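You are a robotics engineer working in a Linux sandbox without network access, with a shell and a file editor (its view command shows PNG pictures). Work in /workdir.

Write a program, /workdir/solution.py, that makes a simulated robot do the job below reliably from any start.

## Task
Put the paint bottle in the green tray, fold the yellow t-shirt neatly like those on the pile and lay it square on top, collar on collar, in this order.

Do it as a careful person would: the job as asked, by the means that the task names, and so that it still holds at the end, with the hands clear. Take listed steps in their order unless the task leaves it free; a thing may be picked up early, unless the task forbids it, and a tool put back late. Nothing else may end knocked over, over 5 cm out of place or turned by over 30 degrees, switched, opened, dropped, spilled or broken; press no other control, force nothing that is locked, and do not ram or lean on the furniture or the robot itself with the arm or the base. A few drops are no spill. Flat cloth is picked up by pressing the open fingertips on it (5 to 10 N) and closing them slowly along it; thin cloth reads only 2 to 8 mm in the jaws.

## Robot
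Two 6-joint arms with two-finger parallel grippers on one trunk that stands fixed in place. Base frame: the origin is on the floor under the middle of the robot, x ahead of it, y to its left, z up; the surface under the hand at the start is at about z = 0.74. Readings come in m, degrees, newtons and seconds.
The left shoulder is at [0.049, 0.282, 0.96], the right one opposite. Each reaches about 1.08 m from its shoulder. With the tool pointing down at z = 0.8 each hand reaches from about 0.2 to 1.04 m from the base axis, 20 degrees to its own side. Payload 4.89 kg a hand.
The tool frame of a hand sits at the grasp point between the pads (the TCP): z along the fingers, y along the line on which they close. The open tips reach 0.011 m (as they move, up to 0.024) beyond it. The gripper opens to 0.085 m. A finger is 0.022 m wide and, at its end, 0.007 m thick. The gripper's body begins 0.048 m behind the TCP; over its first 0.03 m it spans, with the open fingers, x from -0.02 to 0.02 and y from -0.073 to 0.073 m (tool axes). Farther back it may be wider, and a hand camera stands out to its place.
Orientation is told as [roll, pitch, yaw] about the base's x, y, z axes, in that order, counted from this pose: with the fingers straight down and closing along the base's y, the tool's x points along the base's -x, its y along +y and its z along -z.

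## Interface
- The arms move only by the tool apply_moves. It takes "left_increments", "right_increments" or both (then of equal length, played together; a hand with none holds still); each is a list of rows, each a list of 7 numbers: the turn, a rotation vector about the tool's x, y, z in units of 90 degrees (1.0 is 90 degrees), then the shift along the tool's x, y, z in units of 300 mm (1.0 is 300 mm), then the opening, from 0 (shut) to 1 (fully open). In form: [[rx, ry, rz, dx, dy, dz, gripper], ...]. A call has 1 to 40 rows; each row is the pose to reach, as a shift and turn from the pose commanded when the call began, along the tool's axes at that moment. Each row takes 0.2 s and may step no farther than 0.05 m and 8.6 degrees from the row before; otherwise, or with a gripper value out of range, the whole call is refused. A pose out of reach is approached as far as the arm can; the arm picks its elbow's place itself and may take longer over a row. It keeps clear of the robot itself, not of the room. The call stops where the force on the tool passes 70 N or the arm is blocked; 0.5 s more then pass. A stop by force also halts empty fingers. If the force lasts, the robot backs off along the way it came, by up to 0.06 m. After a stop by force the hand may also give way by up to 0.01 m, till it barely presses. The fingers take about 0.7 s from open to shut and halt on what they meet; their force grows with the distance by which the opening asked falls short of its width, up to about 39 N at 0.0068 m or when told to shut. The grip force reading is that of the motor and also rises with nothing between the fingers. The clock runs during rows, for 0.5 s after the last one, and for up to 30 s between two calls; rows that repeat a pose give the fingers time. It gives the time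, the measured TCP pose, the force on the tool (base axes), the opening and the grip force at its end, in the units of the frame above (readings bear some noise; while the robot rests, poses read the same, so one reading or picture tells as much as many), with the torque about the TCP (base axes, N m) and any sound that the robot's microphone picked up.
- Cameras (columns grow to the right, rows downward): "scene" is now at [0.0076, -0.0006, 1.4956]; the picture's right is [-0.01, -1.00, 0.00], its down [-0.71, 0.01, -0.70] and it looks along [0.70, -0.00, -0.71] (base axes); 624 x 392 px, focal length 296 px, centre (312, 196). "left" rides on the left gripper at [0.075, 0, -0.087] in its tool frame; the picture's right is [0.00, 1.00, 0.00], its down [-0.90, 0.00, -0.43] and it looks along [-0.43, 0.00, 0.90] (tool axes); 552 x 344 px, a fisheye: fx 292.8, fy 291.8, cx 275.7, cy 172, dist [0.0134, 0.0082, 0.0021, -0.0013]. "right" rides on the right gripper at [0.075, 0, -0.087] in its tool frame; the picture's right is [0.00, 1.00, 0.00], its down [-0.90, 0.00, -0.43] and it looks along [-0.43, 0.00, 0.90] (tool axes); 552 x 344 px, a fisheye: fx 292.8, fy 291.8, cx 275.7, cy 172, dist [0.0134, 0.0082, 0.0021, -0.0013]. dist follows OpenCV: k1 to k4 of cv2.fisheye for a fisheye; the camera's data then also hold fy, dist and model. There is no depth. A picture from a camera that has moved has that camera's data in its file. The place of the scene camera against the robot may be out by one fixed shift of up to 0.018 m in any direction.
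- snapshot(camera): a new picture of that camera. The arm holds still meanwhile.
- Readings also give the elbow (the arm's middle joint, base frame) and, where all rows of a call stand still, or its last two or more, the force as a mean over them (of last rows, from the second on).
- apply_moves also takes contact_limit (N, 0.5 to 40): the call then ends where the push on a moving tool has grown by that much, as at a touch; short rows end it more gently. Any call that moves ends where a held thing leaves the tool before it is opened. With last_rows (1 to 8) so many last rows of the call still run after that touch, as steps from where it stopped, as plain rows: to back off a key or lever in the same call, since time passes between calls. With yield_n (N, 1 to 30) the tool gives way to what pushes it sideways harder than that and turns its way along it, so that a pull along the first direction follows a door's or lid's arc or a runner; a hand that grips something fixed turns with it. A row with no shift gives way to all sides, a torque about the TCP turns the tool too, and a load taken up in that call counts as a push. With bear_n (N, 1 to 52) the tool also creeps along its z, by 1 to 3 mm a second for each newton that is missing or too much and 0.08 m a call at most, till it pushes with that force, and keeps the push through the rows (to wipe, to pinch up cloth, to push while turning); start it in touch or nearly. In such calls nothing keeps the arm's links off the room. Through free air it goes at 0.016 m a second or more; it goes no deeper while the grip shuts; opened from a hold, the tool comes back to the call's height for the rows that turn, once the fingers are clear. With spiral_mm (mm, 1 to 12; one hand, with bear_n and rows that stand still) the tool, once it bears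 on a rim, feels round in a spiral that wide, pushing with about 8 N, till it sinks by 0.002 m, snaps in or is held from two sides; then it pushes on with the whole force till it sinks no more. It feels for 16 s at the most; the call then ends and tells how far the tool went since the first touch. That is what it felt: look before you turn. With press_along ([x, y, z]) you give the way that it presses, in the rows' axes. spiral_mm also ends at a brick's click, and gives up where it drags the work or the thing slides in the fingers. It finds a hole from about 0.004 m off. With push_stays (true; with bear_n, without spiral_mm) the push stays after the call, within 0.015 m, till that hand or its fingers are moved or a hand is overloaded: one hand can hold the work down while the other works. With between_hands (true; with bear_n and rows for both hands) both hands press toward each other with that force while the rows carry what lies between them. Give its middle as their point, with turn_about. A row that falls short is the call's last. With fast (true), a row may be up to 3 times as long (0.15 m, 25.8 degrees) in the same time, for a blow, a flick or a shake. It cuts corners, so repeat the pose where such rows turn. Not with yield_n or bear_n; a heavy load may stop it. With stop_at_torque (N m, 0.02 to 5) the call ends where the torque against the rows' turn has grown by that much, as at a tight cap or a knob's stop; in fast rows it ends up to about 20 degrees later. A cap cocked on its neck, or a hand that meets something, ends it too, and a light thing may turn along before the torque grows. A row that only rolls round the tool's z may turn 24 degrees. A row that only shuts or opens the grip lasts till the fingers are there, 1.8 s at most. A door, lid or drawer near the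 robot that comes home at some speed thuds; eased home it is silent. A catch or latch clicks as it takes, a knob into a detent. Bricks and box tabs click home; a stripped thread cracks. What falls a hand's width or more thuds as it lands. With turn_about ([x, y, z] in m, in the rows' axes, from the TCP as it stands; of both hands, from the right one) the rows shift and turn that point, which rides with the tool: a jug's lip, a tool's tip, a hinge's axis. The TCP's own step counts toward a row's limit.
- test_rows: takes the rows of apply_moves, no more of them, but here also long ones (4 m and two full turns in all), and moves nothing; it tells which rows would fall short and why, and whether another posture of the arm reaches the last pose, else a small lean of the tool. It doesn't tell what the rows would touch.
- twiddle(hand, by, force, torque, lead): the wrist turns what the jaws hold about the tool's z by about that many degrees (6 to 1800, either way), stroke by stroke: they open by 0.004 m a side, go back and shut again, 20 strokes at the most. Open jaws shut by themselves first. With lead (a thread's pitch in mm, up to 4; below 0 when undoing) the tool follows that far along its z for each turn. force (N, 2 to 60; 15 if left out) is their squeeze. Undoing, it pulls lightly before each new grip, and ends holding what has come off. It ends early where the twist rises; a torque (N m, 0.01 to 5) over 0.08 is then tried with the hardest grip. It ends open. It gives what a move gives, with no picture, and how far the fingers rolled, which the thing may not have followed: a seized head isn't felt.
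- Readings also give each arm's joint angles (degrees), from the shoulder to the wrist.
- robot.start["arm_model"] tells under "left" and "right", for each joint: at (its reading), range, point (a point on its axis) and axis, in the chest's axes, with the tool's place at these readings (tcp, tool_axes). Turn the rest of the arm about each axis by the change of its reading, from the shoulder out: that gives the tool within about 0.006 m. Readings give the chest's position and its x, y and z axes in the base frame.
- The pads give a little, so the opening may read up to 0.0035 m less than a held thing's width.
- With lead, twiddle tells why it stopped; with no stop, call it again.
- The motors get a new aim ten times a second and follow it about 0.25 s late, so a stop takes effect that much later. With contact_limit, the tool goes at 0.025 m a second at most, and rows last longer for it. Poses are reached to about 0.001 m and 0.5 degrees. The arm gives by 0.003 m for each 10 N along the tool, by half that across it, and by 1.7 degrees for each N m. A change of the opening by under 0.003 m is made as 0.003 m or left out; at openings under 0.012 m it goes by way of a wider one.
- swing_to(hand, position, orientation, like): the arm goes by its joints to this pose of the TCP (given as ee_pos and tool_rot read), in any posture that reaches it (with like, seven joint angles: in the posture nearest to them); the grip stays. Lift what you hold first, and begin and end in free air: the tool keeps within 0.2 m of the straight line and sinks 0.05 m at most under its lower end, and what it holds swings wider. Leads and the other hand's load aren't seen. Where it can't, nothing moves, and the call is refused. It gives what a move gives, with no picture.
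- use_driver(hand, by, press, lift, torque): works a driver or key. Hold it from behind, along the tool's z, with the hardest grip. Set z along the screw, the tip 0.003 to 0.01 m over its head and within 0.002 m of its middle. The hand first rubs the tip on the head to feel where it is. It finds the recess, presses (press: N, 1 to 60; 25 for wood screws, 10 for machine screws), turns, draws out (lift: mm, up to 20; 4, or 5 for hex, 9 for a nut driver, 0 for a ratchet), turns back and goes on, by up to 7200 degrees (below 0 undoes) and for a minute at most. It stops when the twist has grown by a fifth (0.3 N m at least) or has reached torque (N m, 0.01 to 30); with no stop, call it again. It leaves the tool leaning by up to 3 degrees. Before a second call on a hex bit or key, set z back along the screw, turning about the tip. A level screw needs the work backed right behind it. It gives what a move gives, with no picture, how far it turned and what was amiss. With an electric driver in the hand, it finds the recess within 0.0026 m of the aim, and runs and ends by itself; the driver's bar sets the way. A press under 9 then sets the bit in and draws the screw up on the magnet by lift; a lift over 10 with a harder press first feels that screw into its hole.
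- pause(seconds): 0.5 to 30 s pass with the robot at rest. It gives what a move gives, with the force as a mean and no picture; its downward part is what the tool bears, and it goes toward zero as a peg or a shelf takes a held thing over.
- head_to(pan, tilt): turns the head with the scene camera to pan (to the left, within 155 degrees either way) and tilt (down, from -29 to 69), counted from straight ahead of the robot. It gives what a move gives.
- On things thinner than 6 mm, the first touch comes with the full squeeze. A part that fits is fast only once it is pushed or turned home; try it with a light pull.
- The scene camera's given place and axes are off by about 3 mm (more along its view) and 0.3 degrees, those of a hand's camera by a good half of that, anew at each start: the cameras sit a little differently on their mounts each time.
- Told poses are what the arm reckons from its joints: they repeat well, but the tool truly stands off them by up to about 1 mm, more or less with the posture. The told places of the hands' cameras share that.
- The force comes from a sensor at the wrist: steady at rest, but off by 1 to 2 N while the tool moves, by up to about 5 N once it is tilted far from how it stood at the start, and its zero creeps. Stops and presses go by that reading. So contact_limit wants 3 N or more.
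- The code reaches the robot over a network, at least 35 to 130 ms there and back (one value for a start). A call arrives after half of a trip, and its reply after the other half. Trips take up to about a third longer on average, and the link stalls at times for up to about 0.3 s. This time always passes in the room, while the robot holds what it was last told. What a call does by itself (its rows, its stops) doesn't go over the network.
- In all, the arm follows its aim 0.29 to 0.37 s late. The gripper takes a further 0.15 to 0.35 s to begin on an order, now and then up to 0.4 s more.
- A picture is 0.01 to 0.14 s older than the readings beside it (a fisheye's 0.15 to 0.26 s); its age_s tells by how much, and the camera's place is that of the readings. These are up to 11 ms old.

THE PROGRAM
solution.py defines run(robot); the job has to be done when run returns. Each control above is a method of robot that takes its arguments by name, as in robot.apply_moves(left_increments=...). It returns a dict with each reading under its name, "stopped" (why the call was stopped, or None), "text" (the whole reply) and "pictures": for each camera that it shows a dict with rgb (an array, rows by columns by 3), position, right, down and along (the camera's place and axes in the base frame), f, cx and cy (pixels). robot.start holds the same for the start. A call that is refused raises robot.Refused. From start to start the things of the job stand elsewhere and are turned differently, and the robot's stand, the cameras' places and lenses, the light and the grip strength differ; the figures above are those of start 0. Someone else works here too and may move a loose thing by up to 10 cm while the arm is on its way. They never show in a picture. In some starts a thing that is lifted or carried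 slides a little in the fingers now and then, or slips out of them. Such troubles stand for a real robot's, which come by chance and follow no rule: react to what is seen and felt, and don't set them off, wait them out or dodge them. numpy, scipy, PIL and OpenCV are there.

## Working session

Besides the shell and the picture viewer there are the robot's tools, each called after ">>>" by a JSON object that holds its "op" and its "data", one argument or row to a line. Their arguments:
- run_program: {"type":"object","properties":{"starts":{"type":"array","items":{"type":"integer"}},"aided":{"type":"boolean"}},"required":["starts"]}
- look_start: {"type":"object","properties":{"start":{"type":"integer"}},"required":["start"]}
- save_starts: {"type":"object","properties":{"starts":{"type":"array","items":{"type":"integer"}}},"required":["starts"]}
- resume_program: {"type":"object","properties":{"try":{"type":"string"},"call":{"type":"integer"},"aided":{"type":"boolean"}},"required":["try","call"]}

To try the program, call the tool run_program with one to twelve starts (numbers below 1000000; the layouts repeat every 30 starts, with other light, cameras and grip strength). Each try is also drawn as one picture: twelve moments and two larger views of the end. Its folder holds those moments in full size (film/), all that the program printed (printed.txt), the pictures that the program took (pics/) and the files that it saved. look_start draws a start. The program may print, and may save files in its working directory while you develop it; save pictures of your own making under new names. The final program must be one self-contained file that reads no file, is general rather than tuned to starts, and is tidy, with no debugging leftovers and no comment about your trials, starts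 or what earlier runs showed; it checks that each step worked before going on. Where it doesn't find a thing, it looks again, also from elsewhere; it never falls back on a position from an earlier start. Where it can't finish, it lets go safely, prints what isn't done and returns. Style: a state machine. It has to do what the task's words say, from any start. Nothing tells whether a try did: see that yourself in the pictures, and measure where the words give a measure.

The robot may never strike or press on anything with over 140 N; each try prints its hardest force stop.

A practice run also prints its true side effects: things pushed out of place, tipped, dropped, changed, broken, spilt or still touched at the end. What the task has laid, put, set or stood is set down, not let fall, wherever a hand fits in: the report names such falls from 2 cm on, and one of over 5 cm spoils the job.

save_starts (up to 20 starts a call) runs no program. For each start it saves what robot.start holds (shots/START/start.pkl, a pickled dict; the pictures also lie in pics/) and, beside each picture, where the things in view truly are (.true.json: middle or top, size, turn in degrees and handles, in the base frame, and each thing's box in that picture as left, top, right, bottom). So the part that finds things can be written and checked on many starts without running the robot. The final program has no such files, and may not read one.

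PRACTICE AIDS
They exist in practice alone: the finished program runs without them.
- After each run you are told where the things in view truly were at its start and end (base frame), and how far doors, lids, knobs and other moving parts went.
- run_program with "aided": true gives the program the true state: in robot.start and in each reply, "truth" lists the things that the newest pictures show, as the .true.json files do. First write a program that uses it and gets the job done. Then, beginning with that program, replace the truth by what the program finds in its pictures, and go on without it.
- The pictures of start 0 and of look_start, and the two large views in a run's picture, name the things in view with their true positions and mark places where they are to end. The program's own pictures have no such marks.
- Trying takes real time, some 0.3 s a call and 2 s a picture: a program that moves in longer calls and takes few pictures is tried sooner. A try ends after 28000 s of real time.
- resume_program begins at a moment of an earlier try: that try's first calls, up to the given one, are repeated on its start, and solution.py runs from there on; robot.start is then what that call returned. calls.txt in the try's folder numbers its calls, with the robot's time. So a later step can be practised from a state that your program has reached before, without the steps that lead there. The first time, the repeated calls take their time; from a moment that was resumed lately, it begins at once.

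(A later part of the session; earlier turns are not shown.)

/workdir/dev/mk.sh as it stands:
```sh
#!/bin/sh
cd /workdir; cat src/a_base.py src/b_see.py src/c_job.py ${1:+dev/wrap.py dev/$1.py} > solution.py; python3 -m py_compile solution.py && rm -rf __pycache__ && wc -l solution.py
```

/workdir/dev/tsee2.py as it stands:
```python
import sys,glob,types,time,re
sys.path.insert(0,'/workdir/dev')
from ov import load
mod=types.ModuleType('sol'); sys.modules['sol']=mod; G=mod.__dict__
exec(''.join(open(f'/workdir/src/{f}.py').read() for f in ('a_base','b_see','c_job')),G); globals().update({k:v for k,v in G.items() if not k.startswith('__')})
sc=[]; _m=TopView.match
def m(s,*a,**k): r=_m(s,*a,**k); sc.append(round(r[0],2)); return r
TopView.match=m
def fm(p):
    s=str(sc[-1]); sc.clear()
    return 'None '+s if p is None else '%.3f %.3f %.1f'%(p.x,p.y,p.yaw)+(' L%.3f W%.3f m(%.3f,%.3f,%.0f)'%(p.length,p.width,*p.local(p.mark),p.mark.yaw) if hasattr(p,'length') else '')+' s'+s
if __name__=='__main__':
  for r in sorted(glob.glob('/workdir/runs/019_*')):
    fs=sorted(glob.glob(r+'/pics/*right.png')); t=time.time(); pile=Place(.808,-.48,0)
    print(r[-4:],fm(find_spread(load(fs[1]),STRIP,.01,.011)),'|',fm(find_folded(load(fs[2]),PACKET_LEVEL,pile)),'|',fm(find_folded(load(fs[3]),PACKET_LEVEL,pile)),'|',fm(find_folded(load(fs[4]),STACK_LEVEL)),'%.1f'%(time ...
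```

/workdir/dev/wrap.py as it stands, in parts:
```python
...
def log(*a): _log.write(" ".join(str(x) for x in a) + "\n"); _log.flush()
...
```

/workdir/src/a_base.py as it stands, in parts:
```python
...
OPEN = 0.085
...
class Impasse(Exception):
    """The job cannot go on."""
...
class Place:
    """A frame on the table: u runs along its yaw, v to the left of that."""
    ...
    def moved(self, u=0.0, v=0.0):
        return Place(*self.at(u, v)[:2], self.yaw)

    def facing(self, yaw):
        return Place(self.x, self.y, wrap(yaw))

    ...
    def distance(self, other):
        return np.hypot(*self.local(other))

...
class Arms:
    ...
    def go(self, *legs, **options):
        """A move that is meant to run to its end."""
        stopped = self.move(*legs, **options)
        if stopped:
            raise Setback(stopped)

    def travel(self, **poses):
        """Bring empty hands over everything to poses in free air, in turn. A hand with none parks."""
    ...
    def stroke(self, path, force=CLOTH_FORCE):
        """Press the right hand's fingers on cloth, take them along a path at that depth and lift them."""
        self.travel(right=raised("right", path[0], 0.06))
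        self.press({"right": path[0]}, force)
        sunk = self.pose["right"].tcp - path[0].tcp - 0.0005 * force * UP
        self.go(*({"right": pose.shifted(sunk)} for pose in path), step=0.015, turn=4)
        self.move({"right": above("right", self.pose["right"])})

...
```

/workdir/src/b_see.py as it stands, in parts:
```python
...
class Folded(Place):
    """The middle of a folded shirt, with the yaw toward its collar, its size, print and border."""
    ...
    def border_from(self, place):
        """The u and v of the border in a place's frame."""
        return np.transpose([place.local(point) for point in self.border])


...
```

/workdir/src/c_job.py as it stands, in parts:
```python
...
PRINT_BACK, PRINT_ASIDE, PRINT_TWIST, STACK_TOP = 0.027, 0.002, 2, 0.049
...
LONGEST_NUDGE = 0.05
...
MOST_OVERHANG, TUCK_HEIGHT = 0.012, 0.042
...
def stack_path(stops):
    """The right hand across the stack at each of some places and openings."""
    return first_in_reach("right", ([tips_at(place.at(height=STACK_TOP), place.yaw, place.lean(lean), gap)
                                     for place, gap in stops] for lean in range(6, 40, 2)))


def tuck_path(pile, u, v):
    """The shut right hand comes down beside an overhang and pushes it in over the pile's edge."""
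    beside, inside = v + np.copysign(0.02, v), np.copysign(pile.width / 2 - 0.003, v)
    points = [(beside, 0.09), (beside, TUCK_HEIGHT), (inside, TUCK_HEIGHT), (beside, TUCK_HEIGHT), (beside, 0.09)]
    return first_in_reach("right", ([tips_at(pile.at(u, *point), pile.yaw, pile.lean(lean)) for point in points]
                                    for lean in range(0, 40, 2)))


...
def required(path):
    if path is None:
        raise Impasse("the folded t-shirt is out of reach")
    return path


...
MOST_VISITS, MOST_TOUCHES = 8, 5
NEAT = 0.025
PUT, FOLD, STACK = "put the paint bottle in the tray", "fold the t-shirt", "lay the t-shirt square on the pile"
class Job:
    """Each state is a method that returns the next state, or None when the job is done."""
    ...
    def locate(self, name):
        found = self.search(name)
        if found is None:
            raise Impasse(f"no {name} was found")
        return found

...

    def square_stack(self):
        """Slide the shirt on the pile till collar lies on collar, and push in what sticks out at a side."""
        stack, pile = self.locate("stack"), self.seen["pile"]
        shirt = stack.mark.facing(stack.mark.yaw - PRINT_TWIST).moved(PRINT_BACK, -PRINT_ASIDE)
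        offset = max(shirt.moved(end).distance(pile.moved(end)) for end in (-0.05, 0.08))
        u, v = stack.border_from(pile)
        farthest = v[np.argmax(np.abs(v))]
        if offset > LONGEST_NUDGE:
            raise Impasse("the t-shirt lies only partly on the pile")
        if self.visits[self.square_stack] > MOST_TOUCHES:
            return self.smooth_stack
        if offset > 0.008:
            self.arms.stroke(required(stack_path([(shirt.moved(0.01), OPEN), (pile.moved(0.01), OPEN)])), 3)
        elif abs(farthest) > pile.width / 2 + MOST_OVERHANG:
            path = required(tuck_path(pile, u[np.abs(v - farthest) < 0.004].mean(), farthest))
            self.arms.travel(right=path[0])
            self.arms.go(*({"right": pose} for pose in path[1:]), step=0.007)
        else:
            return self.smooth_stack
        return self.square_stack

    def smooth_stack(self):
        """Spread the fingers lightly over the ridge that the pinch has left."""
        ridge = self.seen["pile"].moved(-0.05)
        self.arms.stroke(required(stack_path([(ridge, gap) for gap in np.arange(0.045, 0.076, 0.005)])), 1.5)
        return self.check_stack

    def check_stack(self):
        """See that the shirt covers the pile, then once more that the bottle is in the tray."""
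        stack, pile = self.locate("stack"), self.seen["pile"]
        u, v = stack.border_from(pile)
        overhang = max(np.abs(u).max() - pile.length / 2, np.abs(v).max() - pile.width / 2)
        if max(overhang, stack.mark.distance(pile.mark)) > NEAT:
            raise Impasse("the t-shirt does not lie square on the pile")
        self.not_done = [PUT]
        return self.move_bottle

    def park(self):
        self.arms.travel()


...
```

```bash
cd /workdir; cat src/a_base.py
```

```text
"""Put the paint bottle in the green tray, fold the yellow t-shirt and lay it on the pile.

The shirt stays face up throughout. Both hands fold its sides under, then its lower half. The
right hand slides the packet behind the pile's collar end and draws it up onto the pile by its
fold. Each state of the job begins with a look at what the state before it has left.
"""
from collections import Counter
from dataclasses import dataclass, replace
from itertools import product
from typing import NamedTuple

import cv2
import numpy as np
from scipy.spatial.transform import Rotation

UP = np.array([0.0, 0.0, 1.0])
TABLE = 0.74

HANDS = ("left", "right")
SIDE = {"left": 1, "right": -1}
ARM_BASE = {hand: np.array([0.06, 0.42 * SIDE[hand], 0.96]) for hand in HANDS}
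ARM_SPAN = 0.81
ARM_OFFSET = 0.134
WRIST_RANGE = 169
TOOL_DOWN = np.diag([-1.0, 1.0, -1.0])
CAMERA_IN_TOOL = np.array([0.075, 0.0, -0.087])
OPEN = 0.085
TRAVEL_HEIGHT = TABLE + 0.19
CLOTH_FORCE = 6

# The openings that the fingers read when they grip cloth, and the paint bottle's body.
CLOTH_GAPS, BODY_GAPS = (0.0015, 0.02), (0.0355, 0.045)


class Setback(Exception):
    """A step went wrong in a way that a new look and another try may mend."""


class Impasse(Exception):
    """The job cannot go on."""


# ------------------------------------------------------------------------------------- geometry

def heading(degrees):
    return np.array([np.cos(np.radians(degrees)), np.sin(np.radians(degrees)), 0.0])


def bearing(vector):
    return np.degrees(np.arctan2(vector[1], vector[0]))


def wrap(degrees):
    return (degrees + 180) % 360 - 180


@dataclass(frozen=True, order=True)
class Place:
    """A frame on the table: u runs along its yaw, v to the left of that."""
    x: float
    y: float
    yaw: float

    def at(self, u=0.0, v=0.0, height=0.0):
        origin = np.array([self.x, self.y, TABLE + height])
        return origin + u * heading(self.yaw) + v * heading(self.yaw + 90)

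    def moved(self, u=0.0, v=0.0):
        return Place(*self.at(u, v)[:2], self.yaw)

    def facing(self, yaw):
        return Place(self.x, self.y, wrap(yaw))

    def local(self, other):
        offset = other.at() - self.at()
        return offset @ heading(self.yaw), offset @ heading(self.yaw + 90)

    def distance(self, other):
        return np.hypot(*self.local(other))

    def lean(self, degrees, toward=0.0):
        return degrees * heading(self.yaw + toward)


class Pose(NamedTuple):
    """A hand's pose. The yaw is not wrapped, so it also tells which way the wrist is wound.

    The lean is a level vector: the fingers are tipped toward it by its length in degrees.
    """
    tcp: np.ndarray
    yaw: float
    lean: np.ndarray
    gap: float

    @property
    def axes(self):
        tip_over = Rotation.from_rotvec(np.radians(np.cross(self.lean, UP)))
        return (tip_over * Rotation.from_euler("z", self.yaw, degrees=True)).as_matrix() @ TOOL_DOWN

    def shifted(self, offset):
        return self._replace(tcp=self.tcp + offset)

    def withdrawn(self, length):
        return self.shifted(-length * self.axes[:, 2])

    def opened(self, gap):
        return self._replace(gap=gap)

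    def closed_by(self, share):
        """With the fingers shut by a share and their ends kept at the same depth."""
        gap = self.gap * (1 - share)
        return self.opened(gap).withdrawn(finger_length(gap) - finger_length(self.gap))

    def toward(self, other, share):
        return Pose(*(a + share * (b - a) for a, b in zip(self, other)))


def finger_length(gap):
    """How far the finger ends reach beyond the TCP."""
    return 0.024 - 2.65 * max(0.0, gap - 0.015) ** 2


def tips_at(point, yaw, lean, gap=0.0):
    """The pose that has the finger ends' middle over a point and their lowest edge at its height."""
    pose = Pose(point, yaw, lean, gap).withdrawn(finger_length(gap))
    slope = np.abs(pose.axes[2])
    return pose.shifted((0.011 * slope[0] + 0.007 * slope[1]) * UP)


def azimuth(hand, point):
    """The direction of the plane that the arm bends in when its wrist is over a point."""
    way = point - ARM_BASE[hand]
    return bearing(way) + SIDE[hand] * np.degrees(np.arcsin(min(1.0, ARM_OFFSET / np.hypot(*way[:2]))))


def camera_on_top(hand, direction, lean):
    """Yaw and lean that tip the fingers toward a direction with the camera on their upper side."""
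    return direction + SIDE[hand] * 180, lean * heading(direction)


def outward(hand, point, lean):
    """The same, tipped away from the shoulder."""
    return camera_on_top(hand, azimuth(hand, point) - SIDE[hand] * 15, lean)


def overstretch(hand, pose):
    """By how much the way to the first wrist joint is longer than the upper arm and forearm."""
    fingers = pose.axes[:, 2]
    wrist = pose.tcp - 0.242 * fingers
    across = heading(azimuth(hand, wrist) + 90)
    link = np.cross(fingers, across)
    joint = wrist - 0.1 * link / np.linalg.norm(link) + SIDE[hand] * ARM_OFFSET * across
    return np.linalg.norm(joint - ARM_BASE[hand]) - ARM_SPAN


def reaches(hand, *poses):
    return all(overstretch(hand, pose) <= 0
               and abs(azimuth(hand, pose.withdrawn(0.242).tcp) - pose.yaw) <= WRIST_RANGE for pose in poses)


def first_in_reach(hand, paths):
    """The first of some lists of poses that the hand reaches throughout, or None."""
    return next((path for path in paths if reaches(hand, *path)), None)


def raised(hand, pose, rise):
    """The pose higher up, and drawn in if the reach needs it."""
    pose = pose.shifted(rise * UP)
    return pose.shifted(-1.2 * max(0.0, overstretch(hand, pose)) * heading(azimuth(hand, pose.tcp)))


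def above(hand, pose):
    return raised(hand, pose, max(0.0, TRAVEL_HEIGHT - pose.tcp[2]))


# ----------------------------------------------------------------------------------------- arms

class Arms:
    """Plays paths of absolute poses through the robot's relative rows."""

    def __init__(self, robot):
        self.robot = robot
        self.reading = robot.start
        self.pose = {hand: Pose(UP, 0.0, 0 * UP, min(OPEN, self.gap(hand))) for hand in HANDS}
        for hand in HANDS:
            self.measure(hand)

    def gap(self, hand):
        return self.reading[hand + "_finger_gap"]

    def holds(self, hand, gaps):
        return self.pose[hand].gap < gaps[0] < self.gap(hand) < gaps[1]

    def measure(self, hand):
        """Take the measured pose for the commanded one."""
        tcp = np.array(self.reading[hand + "_ee_pos"])
        turn = Rotation.from_euler("xyz", self.reading[hand + "_tool_rot"], degrees=True)
        fingers = turn.apply(-UP)
        lean = np.degrees(np.arccos(min(1.0, -fingers[2]))) * heading(bearing(fingers))
        level = Rotation.from_rotvec(np.radians(np.cross(UP, lean))) * turn
        wound = azimuth(hand, tcp - 0.242 * fingers) + SIDE[hand] * self.reading[hand + "_joint angles"][-1]
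        yaw = wound + wrap(bearing(level.apply(heading(0))) - wound)
        self.pose[hand] = Pose(tcp, yaw, lean, self.pose[hand].gap)

    def row(self, hand, pose):
        start = self.pose[hand]
        turn = Rotation.from_matrix(start.axes.T @ pose.axes).as_rotvec() / (np.pi / 2)
        shift = start.axes.T @ (pose.tcp - start.tcp) / 0.3
        return [float(x) for x in (*turn, *shift, np.clip(pose.gap / OPEN, 0, 1))]

    def move(self, *legs, step=0.04, turn=7.5, **options):
        """Go through legs, each {hand: pose}. Returns why the move was stopped, or None."""
        now = {hand: self.pose[hand] for hand in HANDS if any(hand in leg for leg in legs)}
        path = []
        for leg in legs:
            goal = {**now, **leg}
            rows = max(max(np.linalg.norm(goal[h].tcp - now[h].tcp) / step,
                           (abs(goal[h].yaw - now[h].yaw) + np.linalg.norm(goal[h].lean - now[h].lean)) / turn)
                       for h in now)
            rows = max(1, int(np.ceil(rows)))
            path += [{h: now[h].toward(goal[h], (k + 1) / rows) for h in now} for k in range(rows)]
            now = goal
        for first in range(0, len(path), 40):
            part = path[first:first + 40]
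            increments = {h + "_increments": [self.row(h, poses[h]) for poses in part] for h in now}
            self.reading = self.robot.apply_moves(**increments, **options)
            self.pose.update(part[-1])
            if self.reading["stopped"]:
                break
        for hand in now:
            missed = np.linalg.norm(self.pose[hand].tcp - self.reading[hand + "_ee_pos"]) > 0.008
            if missed or self.reading["stopped"] or "bear_n" in options:
                self.measure(hand)
        return self.reading["stopped"]

    def go(self, *legs, **options):
        """A move that is meant to run to its end."""
        stopped = self.move(*legs, **options)
        if stopped:
            raise Setback(stopped)

    def travel(self, **poses):
        """Bring empty hands over everything to poses in free air, in turn. A hand with none parks."""
        legs = [{hand: above(hand, self.pose[hand]) for hand in HANDS}]
        for hand in HANDS:
            if hand not in poses:
                spot = np.array([0.55, 0.5 * SIDE[hand], TABLE + 0.26])
                legs.append({hand: Pose(spot, 60.0 * SIDE[hand], 0 * UP, OPEN)})
        self.go(*legs, *[{hand: above(hand, pose)} for hand, pose in poses.items()], poses)

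    def picture(self, hand):
        self.reading = self.robot.pause(seconds=0.5)
        self.measure(hand)
        return self.robot.snapshot(camera=hand)["pictures"][hand]

    def look_down(self, place, height):
        """A picture from as nearly above a place as a hand can bring its camera."""
        hand = "left" if place.y > 0.1 else "right"
        for short in np.arange(0.0, 0.5, 0.01):
            camera = place.at(height=height) - short * heading(bearing(place.at() - ARM_BASE[hand]))
            pose = Pose(camera, *outward(hand, camera, 15 + np.degrees(np.arctan2(short, height))), OPEN)
            pose = pose.shifted(-pose.axes @ CAMERA_IN_TOOL)
            if reaches(hand, pose):
                self.travel(**{hand: pose})
                return self.picture(hand)
        raise Impasse("a thing is too far away to look at")

    def press(self, poses, force=CLOTH_FORCE):
        """Come down on cloth at poses that just touch it, and bear on it."""
        self.go(*[{h: raised(h, pose, rise) for h, pose in poses.items()} for rise in (0.05, 0.015, 0.0)])
        self.go(*[poses] * 3, bear_n=force)

    def stroke(self, path, force=CLOTH_FORCE):
        """Press the right hand's fingers on cloth, take them along a path at that depth and lift them."""
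        self.travel(right=raised("right", path[0], 0.06))
        self.press({"right": path[0]}, force)
        sunk = self.pose["right"].tcp - path[0].tcp - 0.0005 * force * UP
        self.go(*({"right": pose.shifted(sunk)} for pose in path), step=0.015, turn=4)
        self.move({"right": above("right", self.pose["right"])})

    def pinch(self, poses, drift=0 * UP):
        """Press the open fingertips on cloth and close them along it, their middle going by drift."""
        self.press(poses)
        for _ in range(2):
            start = {h: self.pose[h].opened(min(poses[h].gap, self.gap(h))) for h in poses}
            rows = int(max(pose.gap for pose in start.values()) / 0.006) + 1
            shares = np.minimum(1.0, np.arange(1, rows + 3) / rows)
            legs = [{h: pose.closed_by(share).shifted(share * drift + 0.0002 * k * pose.axes[:, 1])
                     for h, pose in start.items()} for k, share in enumerate(shares)]
            if not self.move(*legs, bear_n=CLOTH_FORCE):
                break
            drift = 0 * UP
        self.check_cloth(poses)

    def check_cloth(self, hands):
        if not all(self.holds(hand, CLOTH_GAPS) for hand in hands):
            raise Setback("the cloth is not in the fingers")

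    def release(self, hands, back, gap=0.04):
        """Open the fingers while they draw back out of the fold that they have laid, then rise."""
        start = {hand: self.pose[hand] for hand in hands}
        stages = [(1 / 3, 0.001), (2 / 3, 0.002), (1, 0.003), (1, 0.005), (1, 0.008), (1, 0.06)]
        if self.move(*[{h: pose.shifted(share * back + rise * UP).opened(share * gap) for h, pose in start.items()}
                       for share, rise in stages], step=0.025):
            self.let_go()

    def let_go(self):
        """Lower what is held till it rests, open the fingers and rise."""
        for hand in HANDS:
            self.measure(hand)
        holding = [hand for hand in HANDS if self.holds(hand, CLOTH_GAPS) or self.holds(hand, BODY_GAPS)]
        if holding:
            self.move({h: self.pose[h].shifted((TABLE + 0.03 - self.pose[h].tcp[2]) * UP) for h in holding},
                      step=0.01, contact_limit=5)
        self.move(*[{h: self.pose[h].opened(max(0.06, self.pose[h].gap)) for h in HANDS}] * 4)
        self.move({hand: above(hand, self.pose[hand]) for hand in HANDS})
```

```bash
cd /workdir; cat src/b_see.py; cat dev/v39.py; cat dev/wrap.py
```

```text
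# ------------------------------------------------------------------------------------ perception

def mirrored(half, middle=0.0):
    return np.array(half + [(u, -v) for u, v in reversed(half)]) - (middle, 0.0)


# Outlines as (u, v) about their middles. The hem lies HEM before the shirt's middle.
HEM = 0.178
SLEEVE_END = 0.215
COLLAR = [(0.345, 0.055), (0.356, 0.047), (0.343, 0.025)]
SHIRT = mirrored([(0.0, 0.135), (0.204, 0.135), (0.19, 0.172), (0.266, SLEEVE_END), (0.336, 0.08)] + COLLAR, HEM)
STRIP = mirrored([(0.0, 0.078), (0.337, 0.073)] + COLLAR, HEM)
PACKET = mirrored([(-0.086, 0.068), (-0.074, 0.079), (0.064, 0.081), (0.078, 0.066)])
TRAY = mirrored([(-0.075, 0.055), (0.075, 0.055)])

# How high the outlines of the folded things lie.
PACKET_LEVEL, PILE_LEVEL, STACK_LEVEL = 0.012, 0.033, 0.048

# The bottle's parts from the foot up: heights and radii at both ends, and how red the part is.
# The label covers only a share of the body.
BOTTLE_RADIUS = 0.019
BOTTLE_PARTS = [((0.0, 0.012), (0.019, 0.019), 1.0), ((0.012, 0.061), (0.0195, 0.0195), 0.35),
                ((0.061, 0.066), (0.019, 0.019), 1.0), ((0.066, 0.082), (0.019, 0.013), 1.0),
                ((0.082, 0.1), (0.013, 0.013), 0.0)]


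@dataclass(frozen=True, order=True)
class Bottle(Place):
    """The bottle's middle; if it lies, the yaw points to its cap."""
    upright: bool


@dataclass(frozen=True, order=True)
class Folded(Place):
    """The middle of a folded shirt, with the yaw toward its collar, its size, print and border."""
    length: float
    width: float
    mark: Place
    border: list

    def border_from(self, place):
        """The u and v of the border in a place's frame."""
        return np.transpose([place.local(point) for point in self.border])


def project(picture, points):
    """Where points lie in a picture of a hand's fisheye camera."""
    offset = points - np.array(picture["position"])
    x, y, z = (offset @ np.array(picture[axis]) for axis in ("right", "down", "along"))
    radius = np.hypot(x, y) + 1e-9
    angle = np.arctan2(radius, z)
    scale = angle * np.polyval([*picture["dist"][::-1], 1.0], angle ** 2) / radius
    column = picture["cx"] + picture["f"] * x * scale
    row = picture["cy"] + picture["fy"] * y * scale
    return (column - 0.5).astype(np.float32), (row - 0.5).astype(np.float32)


class TopView:
    """A picture redrawn on a square of a level plane, with rows along u and columns along v."""

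    def __init__(self, picture, place, half, height, pixel=0.002):
        self.place, self.height, self.pixel, self.middle = place, height, pixel, int(round(half / pixel))
        steps = (np.arange(2 * self.middle + 1) - self.middle) * pixel
        self.u, self.v = np.meshgrid(steps, steps, indexing="ij")
        points = place.at(self.u[..., None], self.v[..., None], height)
        smooth = cv2.GaussianBlur(np.asarray(picture["rgb"], np.float32), (0, 0), 0.7)
        red, green, blue = cv2.split(cv2.remap(smooth, *project(picture, points), cv2.INTER_LINEAR))
        self.warmth, self.blueness = red - green, blue - red
        self.paleness = np.min([red, green, blue], axis=0) / 255
        self.redness = np.maximum(0, red - 2 * green + np.minimum(green, blue))
        self.green = (green > red + 25) & (green > blue + 15)
        self.table = (blue > red + 12) & (blue > 60) & ~self.green
        light = np.median(blue[self.table]) if self.table.any() else 150
        self.cloth = (red > blue - 4) & (red > 0.9 * green) & (green > 0.78 * red) & (red > 0.7 * light)

    def spot(self, row, column):
        return self.place.moved((row - self.middle) * self.pixel, (column - self.middle) * self.pixel)

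    def fill(self, points, half):
        """A mask of the given half width in pixels with a polygon of (u, v) about its middle."""
        corners = np.round((points[:, ::-1] / self.pixel + half) * 16).astype(np.int32)
        return cv2.fillPoly(np.zeros((2 * half + 1,) * 2, np.uint8), [corners], 1, shift=4)

    def peak(self, evidence, template, allowed=True):
        response = cv2.filter2D(evidence, -1, template, borderType=cv2.BORDER_CONSTANT) * allowed
        row, column = np.unravel_index(np.argmax(response), response.shape)
        return float(response[row, column]), self.spot(row, column)

    def match(self, inside, outline, yaws, slack, allowed=True):
        """Fit an outline to the border between a mask and the table. Gives (score up to 1, place)."""
        evidence = inside.astype(np.float32) - self.table
        half = int((np.linalg.norm(outline, axis=1).max() + 3 * slack) / self.pixel)

        def attempt(yaw):
            turn = Rotation.from_euler("z", yaw - self.place.yaw, degrees=True).as_matrix()[:2, :2]
            mask = self.fill(outline @ turn.T, half)
            depth = (cv2.distanceTransform(mask, cv2.DIST_L2, 5)
                     - cv2.distanceTransform(1 - mask, cv2.DIST_L2, 5)) * self.pixel / slack
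            template = depth * np.exp(-depth ** 2 / 2)
            score, spot = self.peak(evidence, template / np.abs(template).sum(), allowed)
            return score, spot.facing(yaw)

        coarse = max(attempt(yaw) for yaw in yaws)[1].yaw
        near = [attempt(coarse + turn) for turn in range(-5, 6)]
        curve = np.polyfit(range(-5, 6), [score for score, _ in near], 2)
        return attempt(coarse + np.clip(-curve[1] / (2 * curve[0]), -5, 5)) if curve[0] < 0 else max(near)

    def cloth_border(self):
        """The u and v of the border of the largest patch of cloth."""
        mask = cv2.morphologyEx(self.cloth.astype(np.uint8), cv2.MORPH_OPEN, np.ones((5, 5)))
        borders = cv2.findContours(mask, cv2.RETR_EXTERNAL, cv2.CHAIN_APPROX_NONE)[0]
        columns, rows = max(borders, key=cv2.contourArea)[:, 0].T
        return self.u[rows, columns], self.v[rows, columns]


def below_camera(picture):
    return Place(*picture["position"][:2], 0.0)


def find_spread(picture, outline, height, slack):
    """The middle of the flat shirt or of the strip, with the yaw toward the collar."""
    view = TopView(picture, below_camera(picture), 0.6, height, 0.004)
    rough = view.match(view.cloth, outline, range(0, 360, 6), 0.013)[1]
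    view = TopView(picture, rough, 0.28, height)
    score, place = view.match(view.cloth, outline, [rough.yaw], slack)
    return place if score > 0.6 else None


def find_print(picture, near, height):
    """The middle between the red and the blue hand, with the yaw toward the collar."""
    view = TopView(picture, near, 0.07, height, 0.001)
    on_cloth = cv2.morphologyEx(view.cloth.astype(np.uint8), cv2.MORPH_CLOSE, np.ones((41, 41))) > 0
    palm = cv2.getStructuringElement(cv2.MORPH_ELLIPSE, (23, 23)).astype(np.float32)
    central = on_cloth & (np.hypot(view.u, view.v) < 0.062)
    (red_score, red), (blue_score, blue) = (view.peak(tint, palm / palm.sum(), central)
                                            for tint in (view.warmth, view.blueness))
    if min(red_score, blue_score) < 12 or not 0.035 < red.distance(blue) < 0.065:
        return None
    return Place(*(red.at() + blue.at())[:2] / 2, wrap(bearing(red.at() - blue.at()) - 90))


def find_folded(picture, height, not_at=None):
    view = TopView(picture, below_camera(picture), 0.62, height, 0.004)
    allowed = True
    if not_at:
        u, v = view.place.local(not_at)
        allowed = np.hypot(view.u - u, view.v - v) > 0.13
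    rough = view.match(view.cloth, PACKET, range(0, 180, 6), 0.013, allowed)[1]
    mark = find_print(picture, rough, height + 0.008)
    if mark is None:
        return None
    view = TopView(picture, rough.facing(mark.yaw), 0.14, height, 0.001)
    score, place = view.match(view.cloth, PACKET, mark.yaw + np.arange(-12, 13, 4), 0.011)
    if score < 0.55:
        return None
    u, v = TopView(picture, place, 0.14, height, 0.001).cloth_border()
    fold, collar = u[np.abs(v) < 0.02].min(), u.max()
    border = [place.moved(*point) for point in zip(u, v)]
    return Folded(*place.at((fold + collar) / 2)[:2], place.yaw, collar - fold, np.ptp(v), mark, border)


def find_tray(picture, least=0.6):
    """The tray's middle, with the yaw along its long side."""
    view = TopView(picture, below_camera(picture), 0.6, 0.014, 0.003)
    score, tray = view.match(view.green, TRAY, range(0, 180, 8), 0.008)
    return tray if score > least else None


def bottle_parts(picture, bottle, height):
    """The outlines of the bottle's parts as seen on a level plane, farthest first."""
    camera = np.array(picture["position"])
    along, across = (UP, heading(bottle.yaw)) if bottle.upright else (heading(bottle.yaw), UP)
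    foot = bottle.at() if bottle.upright else bottle.at(-0.05, 0, BOTTLE_RADIUS)
    angles = np.linspace(0, 2 * np.pi, 20, endpoint=False)[:, None]
    ring = np.cos(angles) * across + np.sin(angles) * np.cross(along, across)
    parts = []
    for ends, radii, red in BOTTLE_PARTS:
        rays = np.vstack([foot + end * along + radius * ring for end, radius in zip(ends, radii)]) - camera
        flat = camera + rays * (TABLE + height - camera[2]) / rays[:, 2:] - bottle.at()
        hull = cv2.convexHull(flat[:, :2].astype(np.float32))[:, 0]
        parts.append((np.linalg.norm(rays.mean(axis=0)), hull, red))
    return [part[1:] for part in sorted(parts, key=lambda part: -part[0])]


def match_bottle(picture, view, guess):
    """Shift a guess to where the view's red fits the bottle's best. Gives (correlation, bottle)."""
    half = int(0.07 / view.pixel)
    template = np.zeros((2 * half + 1,) * 2, np.float32)
    for hull, red in bottle_parts(picture, guess, view.height):
        template[view.fill(hull, half) > 0] = red
    response = cv2.matchTemplate(view.redness, cv2.GaussianBlur(template, (0, 0), 1.0), cv2.TM_CCOEFF_NORMED)
    row, column = np.unravel_index(np.argmax(response), response.shape)
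    spot = view.spot(row + half, column + half)
    return float(response[row, column]), replace(guess, x=spot.x, y=spot.y)


def fit_bottle(picture, spot, upright):
    """The best fit near a spot. A lying bottle's red is much alike both ways round, so its cap counts too."""
    def merit(fit):
        cap = TopView(picture, fit[1].moved(0.041), 0.005, 0.031, 0.001)
        return fit[0] + 0.3 * cap.paleness.mean()

    height, yaws, turns = (0.06, [0], [0]) if upright else (BOTTLE_RADIUS, range(-180, 180, 10), [0, 180])
    wide = TopView(picture, spot, 0.12, height)
    rough = max(match_bottle(picture, wide, Bottle(spot.x, spot.y, yaw, upright)) for yaw in yaws)[1]
    close = TopView(picture, rough.facing(0), 0.1, height, 0.001)
    return max((match_bottle(picture, close, replace(rough, yaw=wrap(rough.yaw + turn))) for turn in turns), key=merit)


def find_bottle(picture):
    """Try a standing and a lying bottle at each red patch of about the right size."""
    view = TopView(picture, below_camera(picture), 0.5, 0.04)
    patches = cv2.dilate((view.redness > 55).astype(np.uint8), np.ones((7, 7)))
    _, _, stats, middles = cv2.connectedComponentsWithStats(patches)
    fits = [fit_bottle(picture, view.spot(row, column), upright)
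            for area, (column, row) in zip(stats[1:, cv2.CC_STAT_AREA], middles[1:]) if 100 < area < 2500
            for upright in (True, False)]
    score, bottle = max(fits, key=lambda fit: fit[0], default=(0.0, None))
    return bottle if score > 0.74 else None
def survey(s):
    pile = Folded(.7782, -.4816, 1.1, .173, .160, Place(.751, -.480, 2), [])
    s.seen.update(pile=pile, stack=pile)
    log("SEE 0 (0 s) 0 pile x=0.7782 y=-0.4816 yaw=1.1 length=.173 width=.16 TRUE []")
    s.locate("stack"); side_look(s, "side")
    p = pile.moved(0.025, -0.03)
    s.arms.stroke(required(stack_path([(p, gap) for gap in np.arange(0.04, 0.081, 0.005)])), 1.5); s.locate("stack")
    s.arms.stroke(required(stack_path([(pile.moved(0.025, -0.015), 0.0), (pile.moved(0.025, -0.07), 0.0)])), 1.5); s.locate("stack")
    side_look(s, "side")
    p = pile.moved(0.025, -0.025)
    s.arms.stroke(required(stack_path([(p, gap) for gap in np.arange(0.05, 0.081, 0.005)])), 4); s.locate("stack")
    side_look(s, "side")
    s.not_done.clear()
Job.survey = survey


# ---- dev wrapper
import os, time, traceback
_log = open("log.txt", "w"); _T0 = time.time(); START = int(os.getcwd().split("start")[-1].split("_")[0])
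def log(*a): _log.write(" ".join(str(x) for x in a) + "\n"); _log.flush()
def _where(): return ">".join(f.name for f in traceback.extract_stack()[:-2] if f.name not in ("run", "go", "move", "_run", "<module>", "_move", "_locate", "main") and "solution" in f.filename)
_om = Arms.move
def _move(s, *a, **k):
    r = _om(s, *a, **k); d = s.reading; w = _where()
    if r or not w.endswith("travel"):
        log("  mv %.1f" % d["t"], w, r, "|", " | ".join(f"{h[0]} {d[h+'_ee_pos']} {d[h+'_tool_rot']} F{d[h+'_force']} g{d[h+'_finger_gap']}" for h in HANDS if any(h in l for l in a)), "SOUND" if "thud" in d["text"] else "")
    return r
Arms.move = _move
def _fmt(p): return "None" if p is None else " ".join(f"{k}={_fmt(v) if isinstance(v, Place) else round(float(v), 4)}" for k, v in vars(p).items() if k != "border")
_TN = {"paint bottle": "paint bottle", "tray": "green tray", "pile": "folded yellow t-shirt"}
def _truth(r, name):
    tr = r.get("truth") or []; tr = tr if isinstance(tr, list) else tr["things"]
    return [{k: t[k] for k in ("centre", "yaw", "tilt", "own_corners", "neck", "top_z", "size") if k in t} for t in tr if t["name"] == _TN.get(name, "yellow t-shirt")]
_ol = Job.search; _N = [0]
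def _save(tag, r):
    import pickle; _N[0] += 1
    p = next(iter(r["pictures"].values())); pickle.dump(p, open("v%02d_%s.pkl" % (_N[0], tag.replace(" ", "")), "wb"))
def _locate(s, name):
    try: r = _ol(s, name)
    finally: _save(name, SNAP[0])
    log("SEE %.1f (%.0f s)" % (s.arms.reading["t"], time.time() - _T0), _N[0], name, _fmt(r), "TRUE", _truth(SNAP[0], name), _truth(SNAP[0], "pile") if name == "stack" else "")
    return r
Job.search = _locate
def side_look(job, tag):
    pile = job.seen["pile"]; yaw = pile.yaw
    job.arms.travel(right=Pose(pile.at(-0.12, 0, 0.2), yaw, pile.lean(20), OPEN))
    job.arms.go({"right": Pose(pile.at(-0.17, 0, 0.07), yaw, pile.lean(75), OPEN)})
    job.arms.picture("right"); _save(tag, SNAP[0]); log("SIDE", tag, _truth(SNAP[0], "s"))
    job.arms.go({"right": Pose(pile.at(-0.14, 0, 0.2), yaw, pile.lean(20), OPEN)})
_run = run
SNAP = [None]
class _Spy:
    def __init__(s, r): s._r = r
    def __getattr__(s, k): return getattr(s._r, k)
    def snapshot(s, **k): SNAP[0] = s._r.snapshot(**k); return SNAP[0]
def run(robot):
    robot = _Spy(robot)
    try: variant(START)
    except NameError: pass
    try: _run(robot)
    except Exception: log(traceback.format_exc()); raise
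    log("END real", time.time() - _T0)
```

```bash
cd /workdir; python3 - <<'E'
p='src/c_job.py'; s=open(p).read()
old=s[s.index('    def square_stack(self):'):s.index('    def park(self):')]
new='''    def square_stack(self):
        """Slide the shirt on the pile till collar lies on collar, and push in what sticks out at a side."""
        stack, pile = self.locate("stack"), self.seen["pile"]
        shirt = stack.mark.facing(stack.mark.yaw - PRINT_TWIST).moved(PRINT_BACK, -PRINT_ASIDE)
        if shirt.distance(pile) > LONGEST_NUDGE:
            raise Impasse("the t-shirt lies only partly on the pile")
        offset = max(shirt.moved(end).distance(pile.moved(end)) for end in (-0.05, 0.08))
        u, v = stack.border_from(pile)
        farthest = v[np.argmax(np.abs(v))]
        may_touch = self.visits[self.square_stack] <= MOST_TOUCHES
        if may_touch and offset > 0.008:
            self.arms.stroke(required(stack_path([(shirt.moved(0.01), OPEN), (pile.moved(0.01), OPEN)])), 3)
        elif may_touch and abs(farthest) > pile.width / 2 + MOST_OVERHANG:
            path = required(tuck_path(pile, u[np.abs(v - farthest) < 0.004].mean(), farthest))
            self.arms.travel(right=path[0])
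            self.arms.go(*({"right": pose} for pose in path[1:]), step=0.007)
        else:
            return self.check_stack if self.visits[self.smooth_stack] else self.smooth_stack
        return self.square_stack

    def smooth_stack(self):
        """Spread the fingers lightly over the ridge that the pinch has left."""
        ridge = self.seen["pile"].moved(-0.05)
        self.arms.stroke(required(stack_path([(ridge, gap) for gap in np.arange(0.045, 0.076, 0.005)])), 1.5)
        return self.square_stack

    def check_stack(self):
        """See that the shirt covers the pile, then once more that the bottle is in the tray."""
        stack, pile = self.seen["stack"], self.seen["pile"]
        u, v = stack.border_from(pile)
        overhang = max(np.abs(u).max() - pile.length / 2, np.abs(v).max() - pile.width / 2)
        if max(overhang, stack.mark.distance(pile.mark)) > NEAT:
            raise Impasse("the t-shirt does not lie square on the pile")
        self.not_done = [PUT]
        return self.move_bottle

'''
s=s.replace(old,new); open(p,'w').write(s)
E
cat > dev/v42.py <<'E'
def survey(s):
    pile = Folded(.8120, -.3744, -11.0, .171, .158, Place(.7864, -.3635, -9.6), [])
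    s.seen.update(pile=pile, stack=pile)
    log("SEE 0 (0 s) 0 pile x=0.8120 y=-0.3744 yaw=-11.0 length=.171 width=.158 TRUE []")
    s.visits[s.smooth_stack] = 1; s.visits[s.square_stack] = 2
    s.move_bottle = s.park
    return s.square_stack
Job.survey = survey
E
sh dev/mk.sh v42; sed -n '92,110p' runs/041_start3249/calls.txt | cut -c1-200
```

```text
1027 solution.py
92 248.8 s apply_moves
93 250.1 s apply_moves
94 252.4 s apply_moves
95 253.9 s apply_moves
96 256.0 s apply_moves
97 257.3 s apply_moves
98 258.6 s apply_moves
99 260.7 s apply_moves
100 262.2 s apply_moves
101 268.2 s apply_moves
102 269.2 s pause
103 269.3 s snapshot
104 271.1 s apply_moves
105 272.0 s apply_moves
```

>>> {"op": "resume_program", "data": {
  "try": "041_start3249",
  "call": 101,
  "aided": true
}}

```text
start 3249: the program ran to its end; ended at 335 s after 23 calls; force stops 0; side effects: none; picture: runs/042_start3249/film.png
truly, at the start (base frame, m): paint bottle middle [0.742, -0.162, 0.79], turned -79.0 degrees; green tray inside top [0.726, 0.25, 0.744], turned -88.0 degrees; yellow t-shirt middle [0.849, 0.025, 0.742], its own corners (two of the hem, then the upper outer ends) [[0.667, 0.159, 0.742], [0.666, -0.11, 0.745], [0.936, -0.185, 0.743], [0.937, 0.234, 0.743]], the middle of its top edge [1.01, 0.025, 0.742], 100% lying open; green tray middle [0.726, 0.25, 0.75], turned -88.0 degrees; long wall middle [0.683, -0.83, 0.762], turned 90.0 degrees
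truly, at the end (base frame, m): paint bottle middle [0.725, 0.251, 0.794], turned -51.0 degrees; green tray inside top [0.726, 0.25, 0.744], turned -88.0 degrees; yellow t-shirt middle [0.805, -0.363, 0.793], its own corners (two of the hem, then the upper outer ends) [[0.88, -0.317, 0.806], [0.883, -0.387, 0.788], [0.859, -0.381, 0.791], [0.844, -0.397, 0.791]], the middle of its top edge [0.889, -0.392, 0.791], 28% lying open; folded yellow t-shirt middle [0.809, -0.349, 0.77], turned -87.0 degrees; folded yellow t-shirt middle [0.807, -0.354, 0.75], turned -93.0 degrees; green tray middle [0.726, 0.25, 0.75], turned -88.0 degrees; paint pot strip middle [0.81, 0.75, 0.748], turned -12.0 degrees
Giving up: the t-shirt does not lie square on the pile
Not done: put the paint bottle in the tray; fold the t-shirt; lay the t-shirt square on the pile
```

```bash
cd /workdir; cat runs/042_start3249/log.txt | cut -c1-330; ls runs/042_start3249; sed -n 1,40p dev/sheet2.py
```

```text
SEE 0 (0 s) 0 pile x=0.8120 y=-0.3744 yaw=-11.0 length=.171 width=.158 TRUE []
SEE 270.8 (956 s) 1 stack x=0.8193 y=-0.3875 yaw=-15.6013 length=0.185 width=0.205 mark=x=0.7893 y=-0.3943 yaw=-26.4623 TRUE [{'centre': [0.809, -0.388, 0.792], 'own_corners': [[0.899, -0.351, 0.791], [0.877, -0.432, 0.789], [0.854, -0.42, 0.791], [0.836, -0.432, 0.791]], 'neck': [0.88, -0.443, 0.791], 'top_z': 0.818}] [{'centre
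  mv 278.2 square_stack>stroke>press None | r [0.8202, -0.4132, 0.8022] [-0.2, -6.2, -28.9] F[-0.5, 0.6, 1.3] g0.083 
  mv 279.5 square_stack>stroke>press None | r [0.8199, -0.4134, 0.8006] [-0.2, -6.1, -28.9] F[-0.3, 0.1, 1.6] g0.083 
  mv 281.4 square_stack>stroke None | r [0.8209, -0.377, 0.7997] [0.1, -6.0, -10.8] F[0.1, 0.3, 1.7] g0.0833 
  mv 282.9 square_stack>stroke None | r [0.8205, -0.3767, 0.9301] [0.1, -6.0, -10.8] F[0.1, 0.5, -0.7] g0.083 
SEE 289.9 (1012 s) 2 stack x=0.8138 y=-0.3547 yaw=1.5269 length=0.184 width=0.201 mark=x=0.7868 y=-0.3675 yaw=-8.6652 TRUE [{'centre': [0.805, -0.36, 0.791], 'own_corners': [[0.884, -0.302, 0.79], [0.883, -0.386, 0.788], [0.859, -0.38, 0.791], [0.844, -0.397, 0.79]], 'neck': [0.889, -0.391, 0.79], 'top_z': 0.817}] [{'centre': [0
  mv 304.1 square_stack None | r [0.8672, -0.2355, 0.8551] [0.2, -0.1, -11.2] F[0.1, 0.3, 0.1] g0.0 
SEE 311.5 (1058 s) 3 stack x=0.8146 y=-0.36 yaw=-1.8672 length=0.185 width=0.188 mark=x=0.7861 y=-0.3703 yaw=-8.4456 TRUE [{'centre': [0.805, -0.362, 0.793], 'own_corners': [[0.88, -0.316, 0.803], [0.883, -0.387, 0.788], [0.859, -0.381, 0.791], [0.844, -0.397, 0.791]], 'neck': [0.889, -0.392, 0.791], 'top_z': 0.823}] [{'centre':
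  mv 324.9 square_stack None | r [0.8575, -0.252, 0.8541] [0.1, -0.1, -10.8] F[0.3, 1.0, -0.4] g0.0 
SEE 332.3 (1099 s) 4 stack x=0.8143 y=-0.3596 yaw=-2.1552 length=0.185 width=0.187 mark=x=0.7852 y=-0.3702 yaw=-7.0339 TRUE [{'centre': [0.805, -0.363, 0.793], 'own_corners': [[0.88, -0.317, 0.806], [0.883, -0.387, 0.788], [0.859, -0.381, 0.791], [0.844, -0.397, 0.791]], 'neck': [0.889, -0.392, 0.791], 'top_z': 0.825}] [{'centre
  mv 334.2 let_go None | l [0.55, 0.4996, 0.9999] [0.2, -0.1, 59.8] F[0.1, 0.1, -0.4] g0.0836 | r [0.7655, -0.3681, 0.9963] [0.2, 15.1, -170.6] F[-0.4, 1.4, 0.0] g0.0853 
  mv 335.1 let_go None | l [0.55, 0.4996, 0.9999] [0.2, -0.1, 59.8] F[0.1, 0.3, -0.3] g0.0836 | r [0.7655, -0.3681, 0.9963] [0.2, 15.1, -170.6] F[-0.2, 1.5, -0.2] g0.0853 
END real 1101.9164462089539
calls.txt
film
film.png
log.txt
pics
printed.txt
solution.py
v01_stack.pkl
v02_stack.pkl
v03_stack.pkl
v04_stack.pkl
"""sheet2.py NNN col...   col = name[:index] of a saved look; one tile per run and col, in the found frame"""
import sys,glob,pickle,re,os
sys.path.insert(0,'/workdir/dev')
from tsee2 import *
from PIL import Image
LEV=dict(strip=.01,packet=.012,pile=.033,stack=.048)
def sees(r):
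    out=[]
    for l in open(r+'/log.txt'):
        m=re.match(r'SEE \S+ \(\d+ s\) (\d+) (.+?) x=(\S+) y=(\S+) yaw=(\S+)',l)
        if m: out.append((int(m[1]),m[2],Place(*map(float,m.groups()[2:]))))
    return out
def tile(r,col,half=.12,px=.0009):
    name,_,i=col.partition(':'); i=int(i or -1); n=int(2*half/px); fs=sorted(glob.glob(f'{r}/v*_{name}.pkl'))
    if not -len(fs)<=i<len(fs): return np.zeros((n,n,3),np.uint8)
    pic=pickle.load(open(fs[i],'rb')); k=int(os.path.basename(fs[i])[1:3])
    if name.startswith('side'): im=cv2.resize(np.ascontiguousarray(pic['rgb'][::-1,::-1][60:330,130:420]),(n,n))
    else:
        S=sees(r); p=[s[2] for s in S if s[0]<=k and s[1]==('pile' if name=='stack' else name)] or [S[-1][2]]; p=p[-1]
        if name=='strip': half,px=half*1.7,px*1.7
        t=half-np.arange(n)*px; U,V=np.meshgrid(t,t,indexing='ij')
        im=cv2.remap(np.ascontiguousarray(pic['rgb']),*project(pic,p.at(U[...,None],V[...,None],LEV[name])),cv2.INTER_CUBIC)
        im=(255*(im/255.)**1.6).astype(np.uint8)
        for e,c in ((0,(255,0,255)),(.025,(0,255,255))):
            a,b=(.178 if name=='strip' else .089)+e,.0815+e; cv2.rectangle(im,(int((half-b)/px),int((half-a)/px)),(int((half+b)/px),int((half+a)/px)),c,1)
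    cv2.putText(im,r.split('start')[-1]+' '+col,(3,n-4),0,.45,(255,255,255),1); return im
if __name__=='__main__':
    runs=sorted(glob.glob(f'/workdir/runs/{sys.argv[1]}_*'),key=lambda p:int(p.split('start')[-1].split('_')[0])); rows=[]
    for i in range(0,len(runs),6):
        for col in sys.argv[2:]:
            row=[tile(r,col) for r in runs[i:i+6]]; rows.append(np.hstack(row+[row[0]*0]*(6-len(row))))
    Image.fromarray(np.vstack(rows)).save('/workdir/pics/o.png')
```

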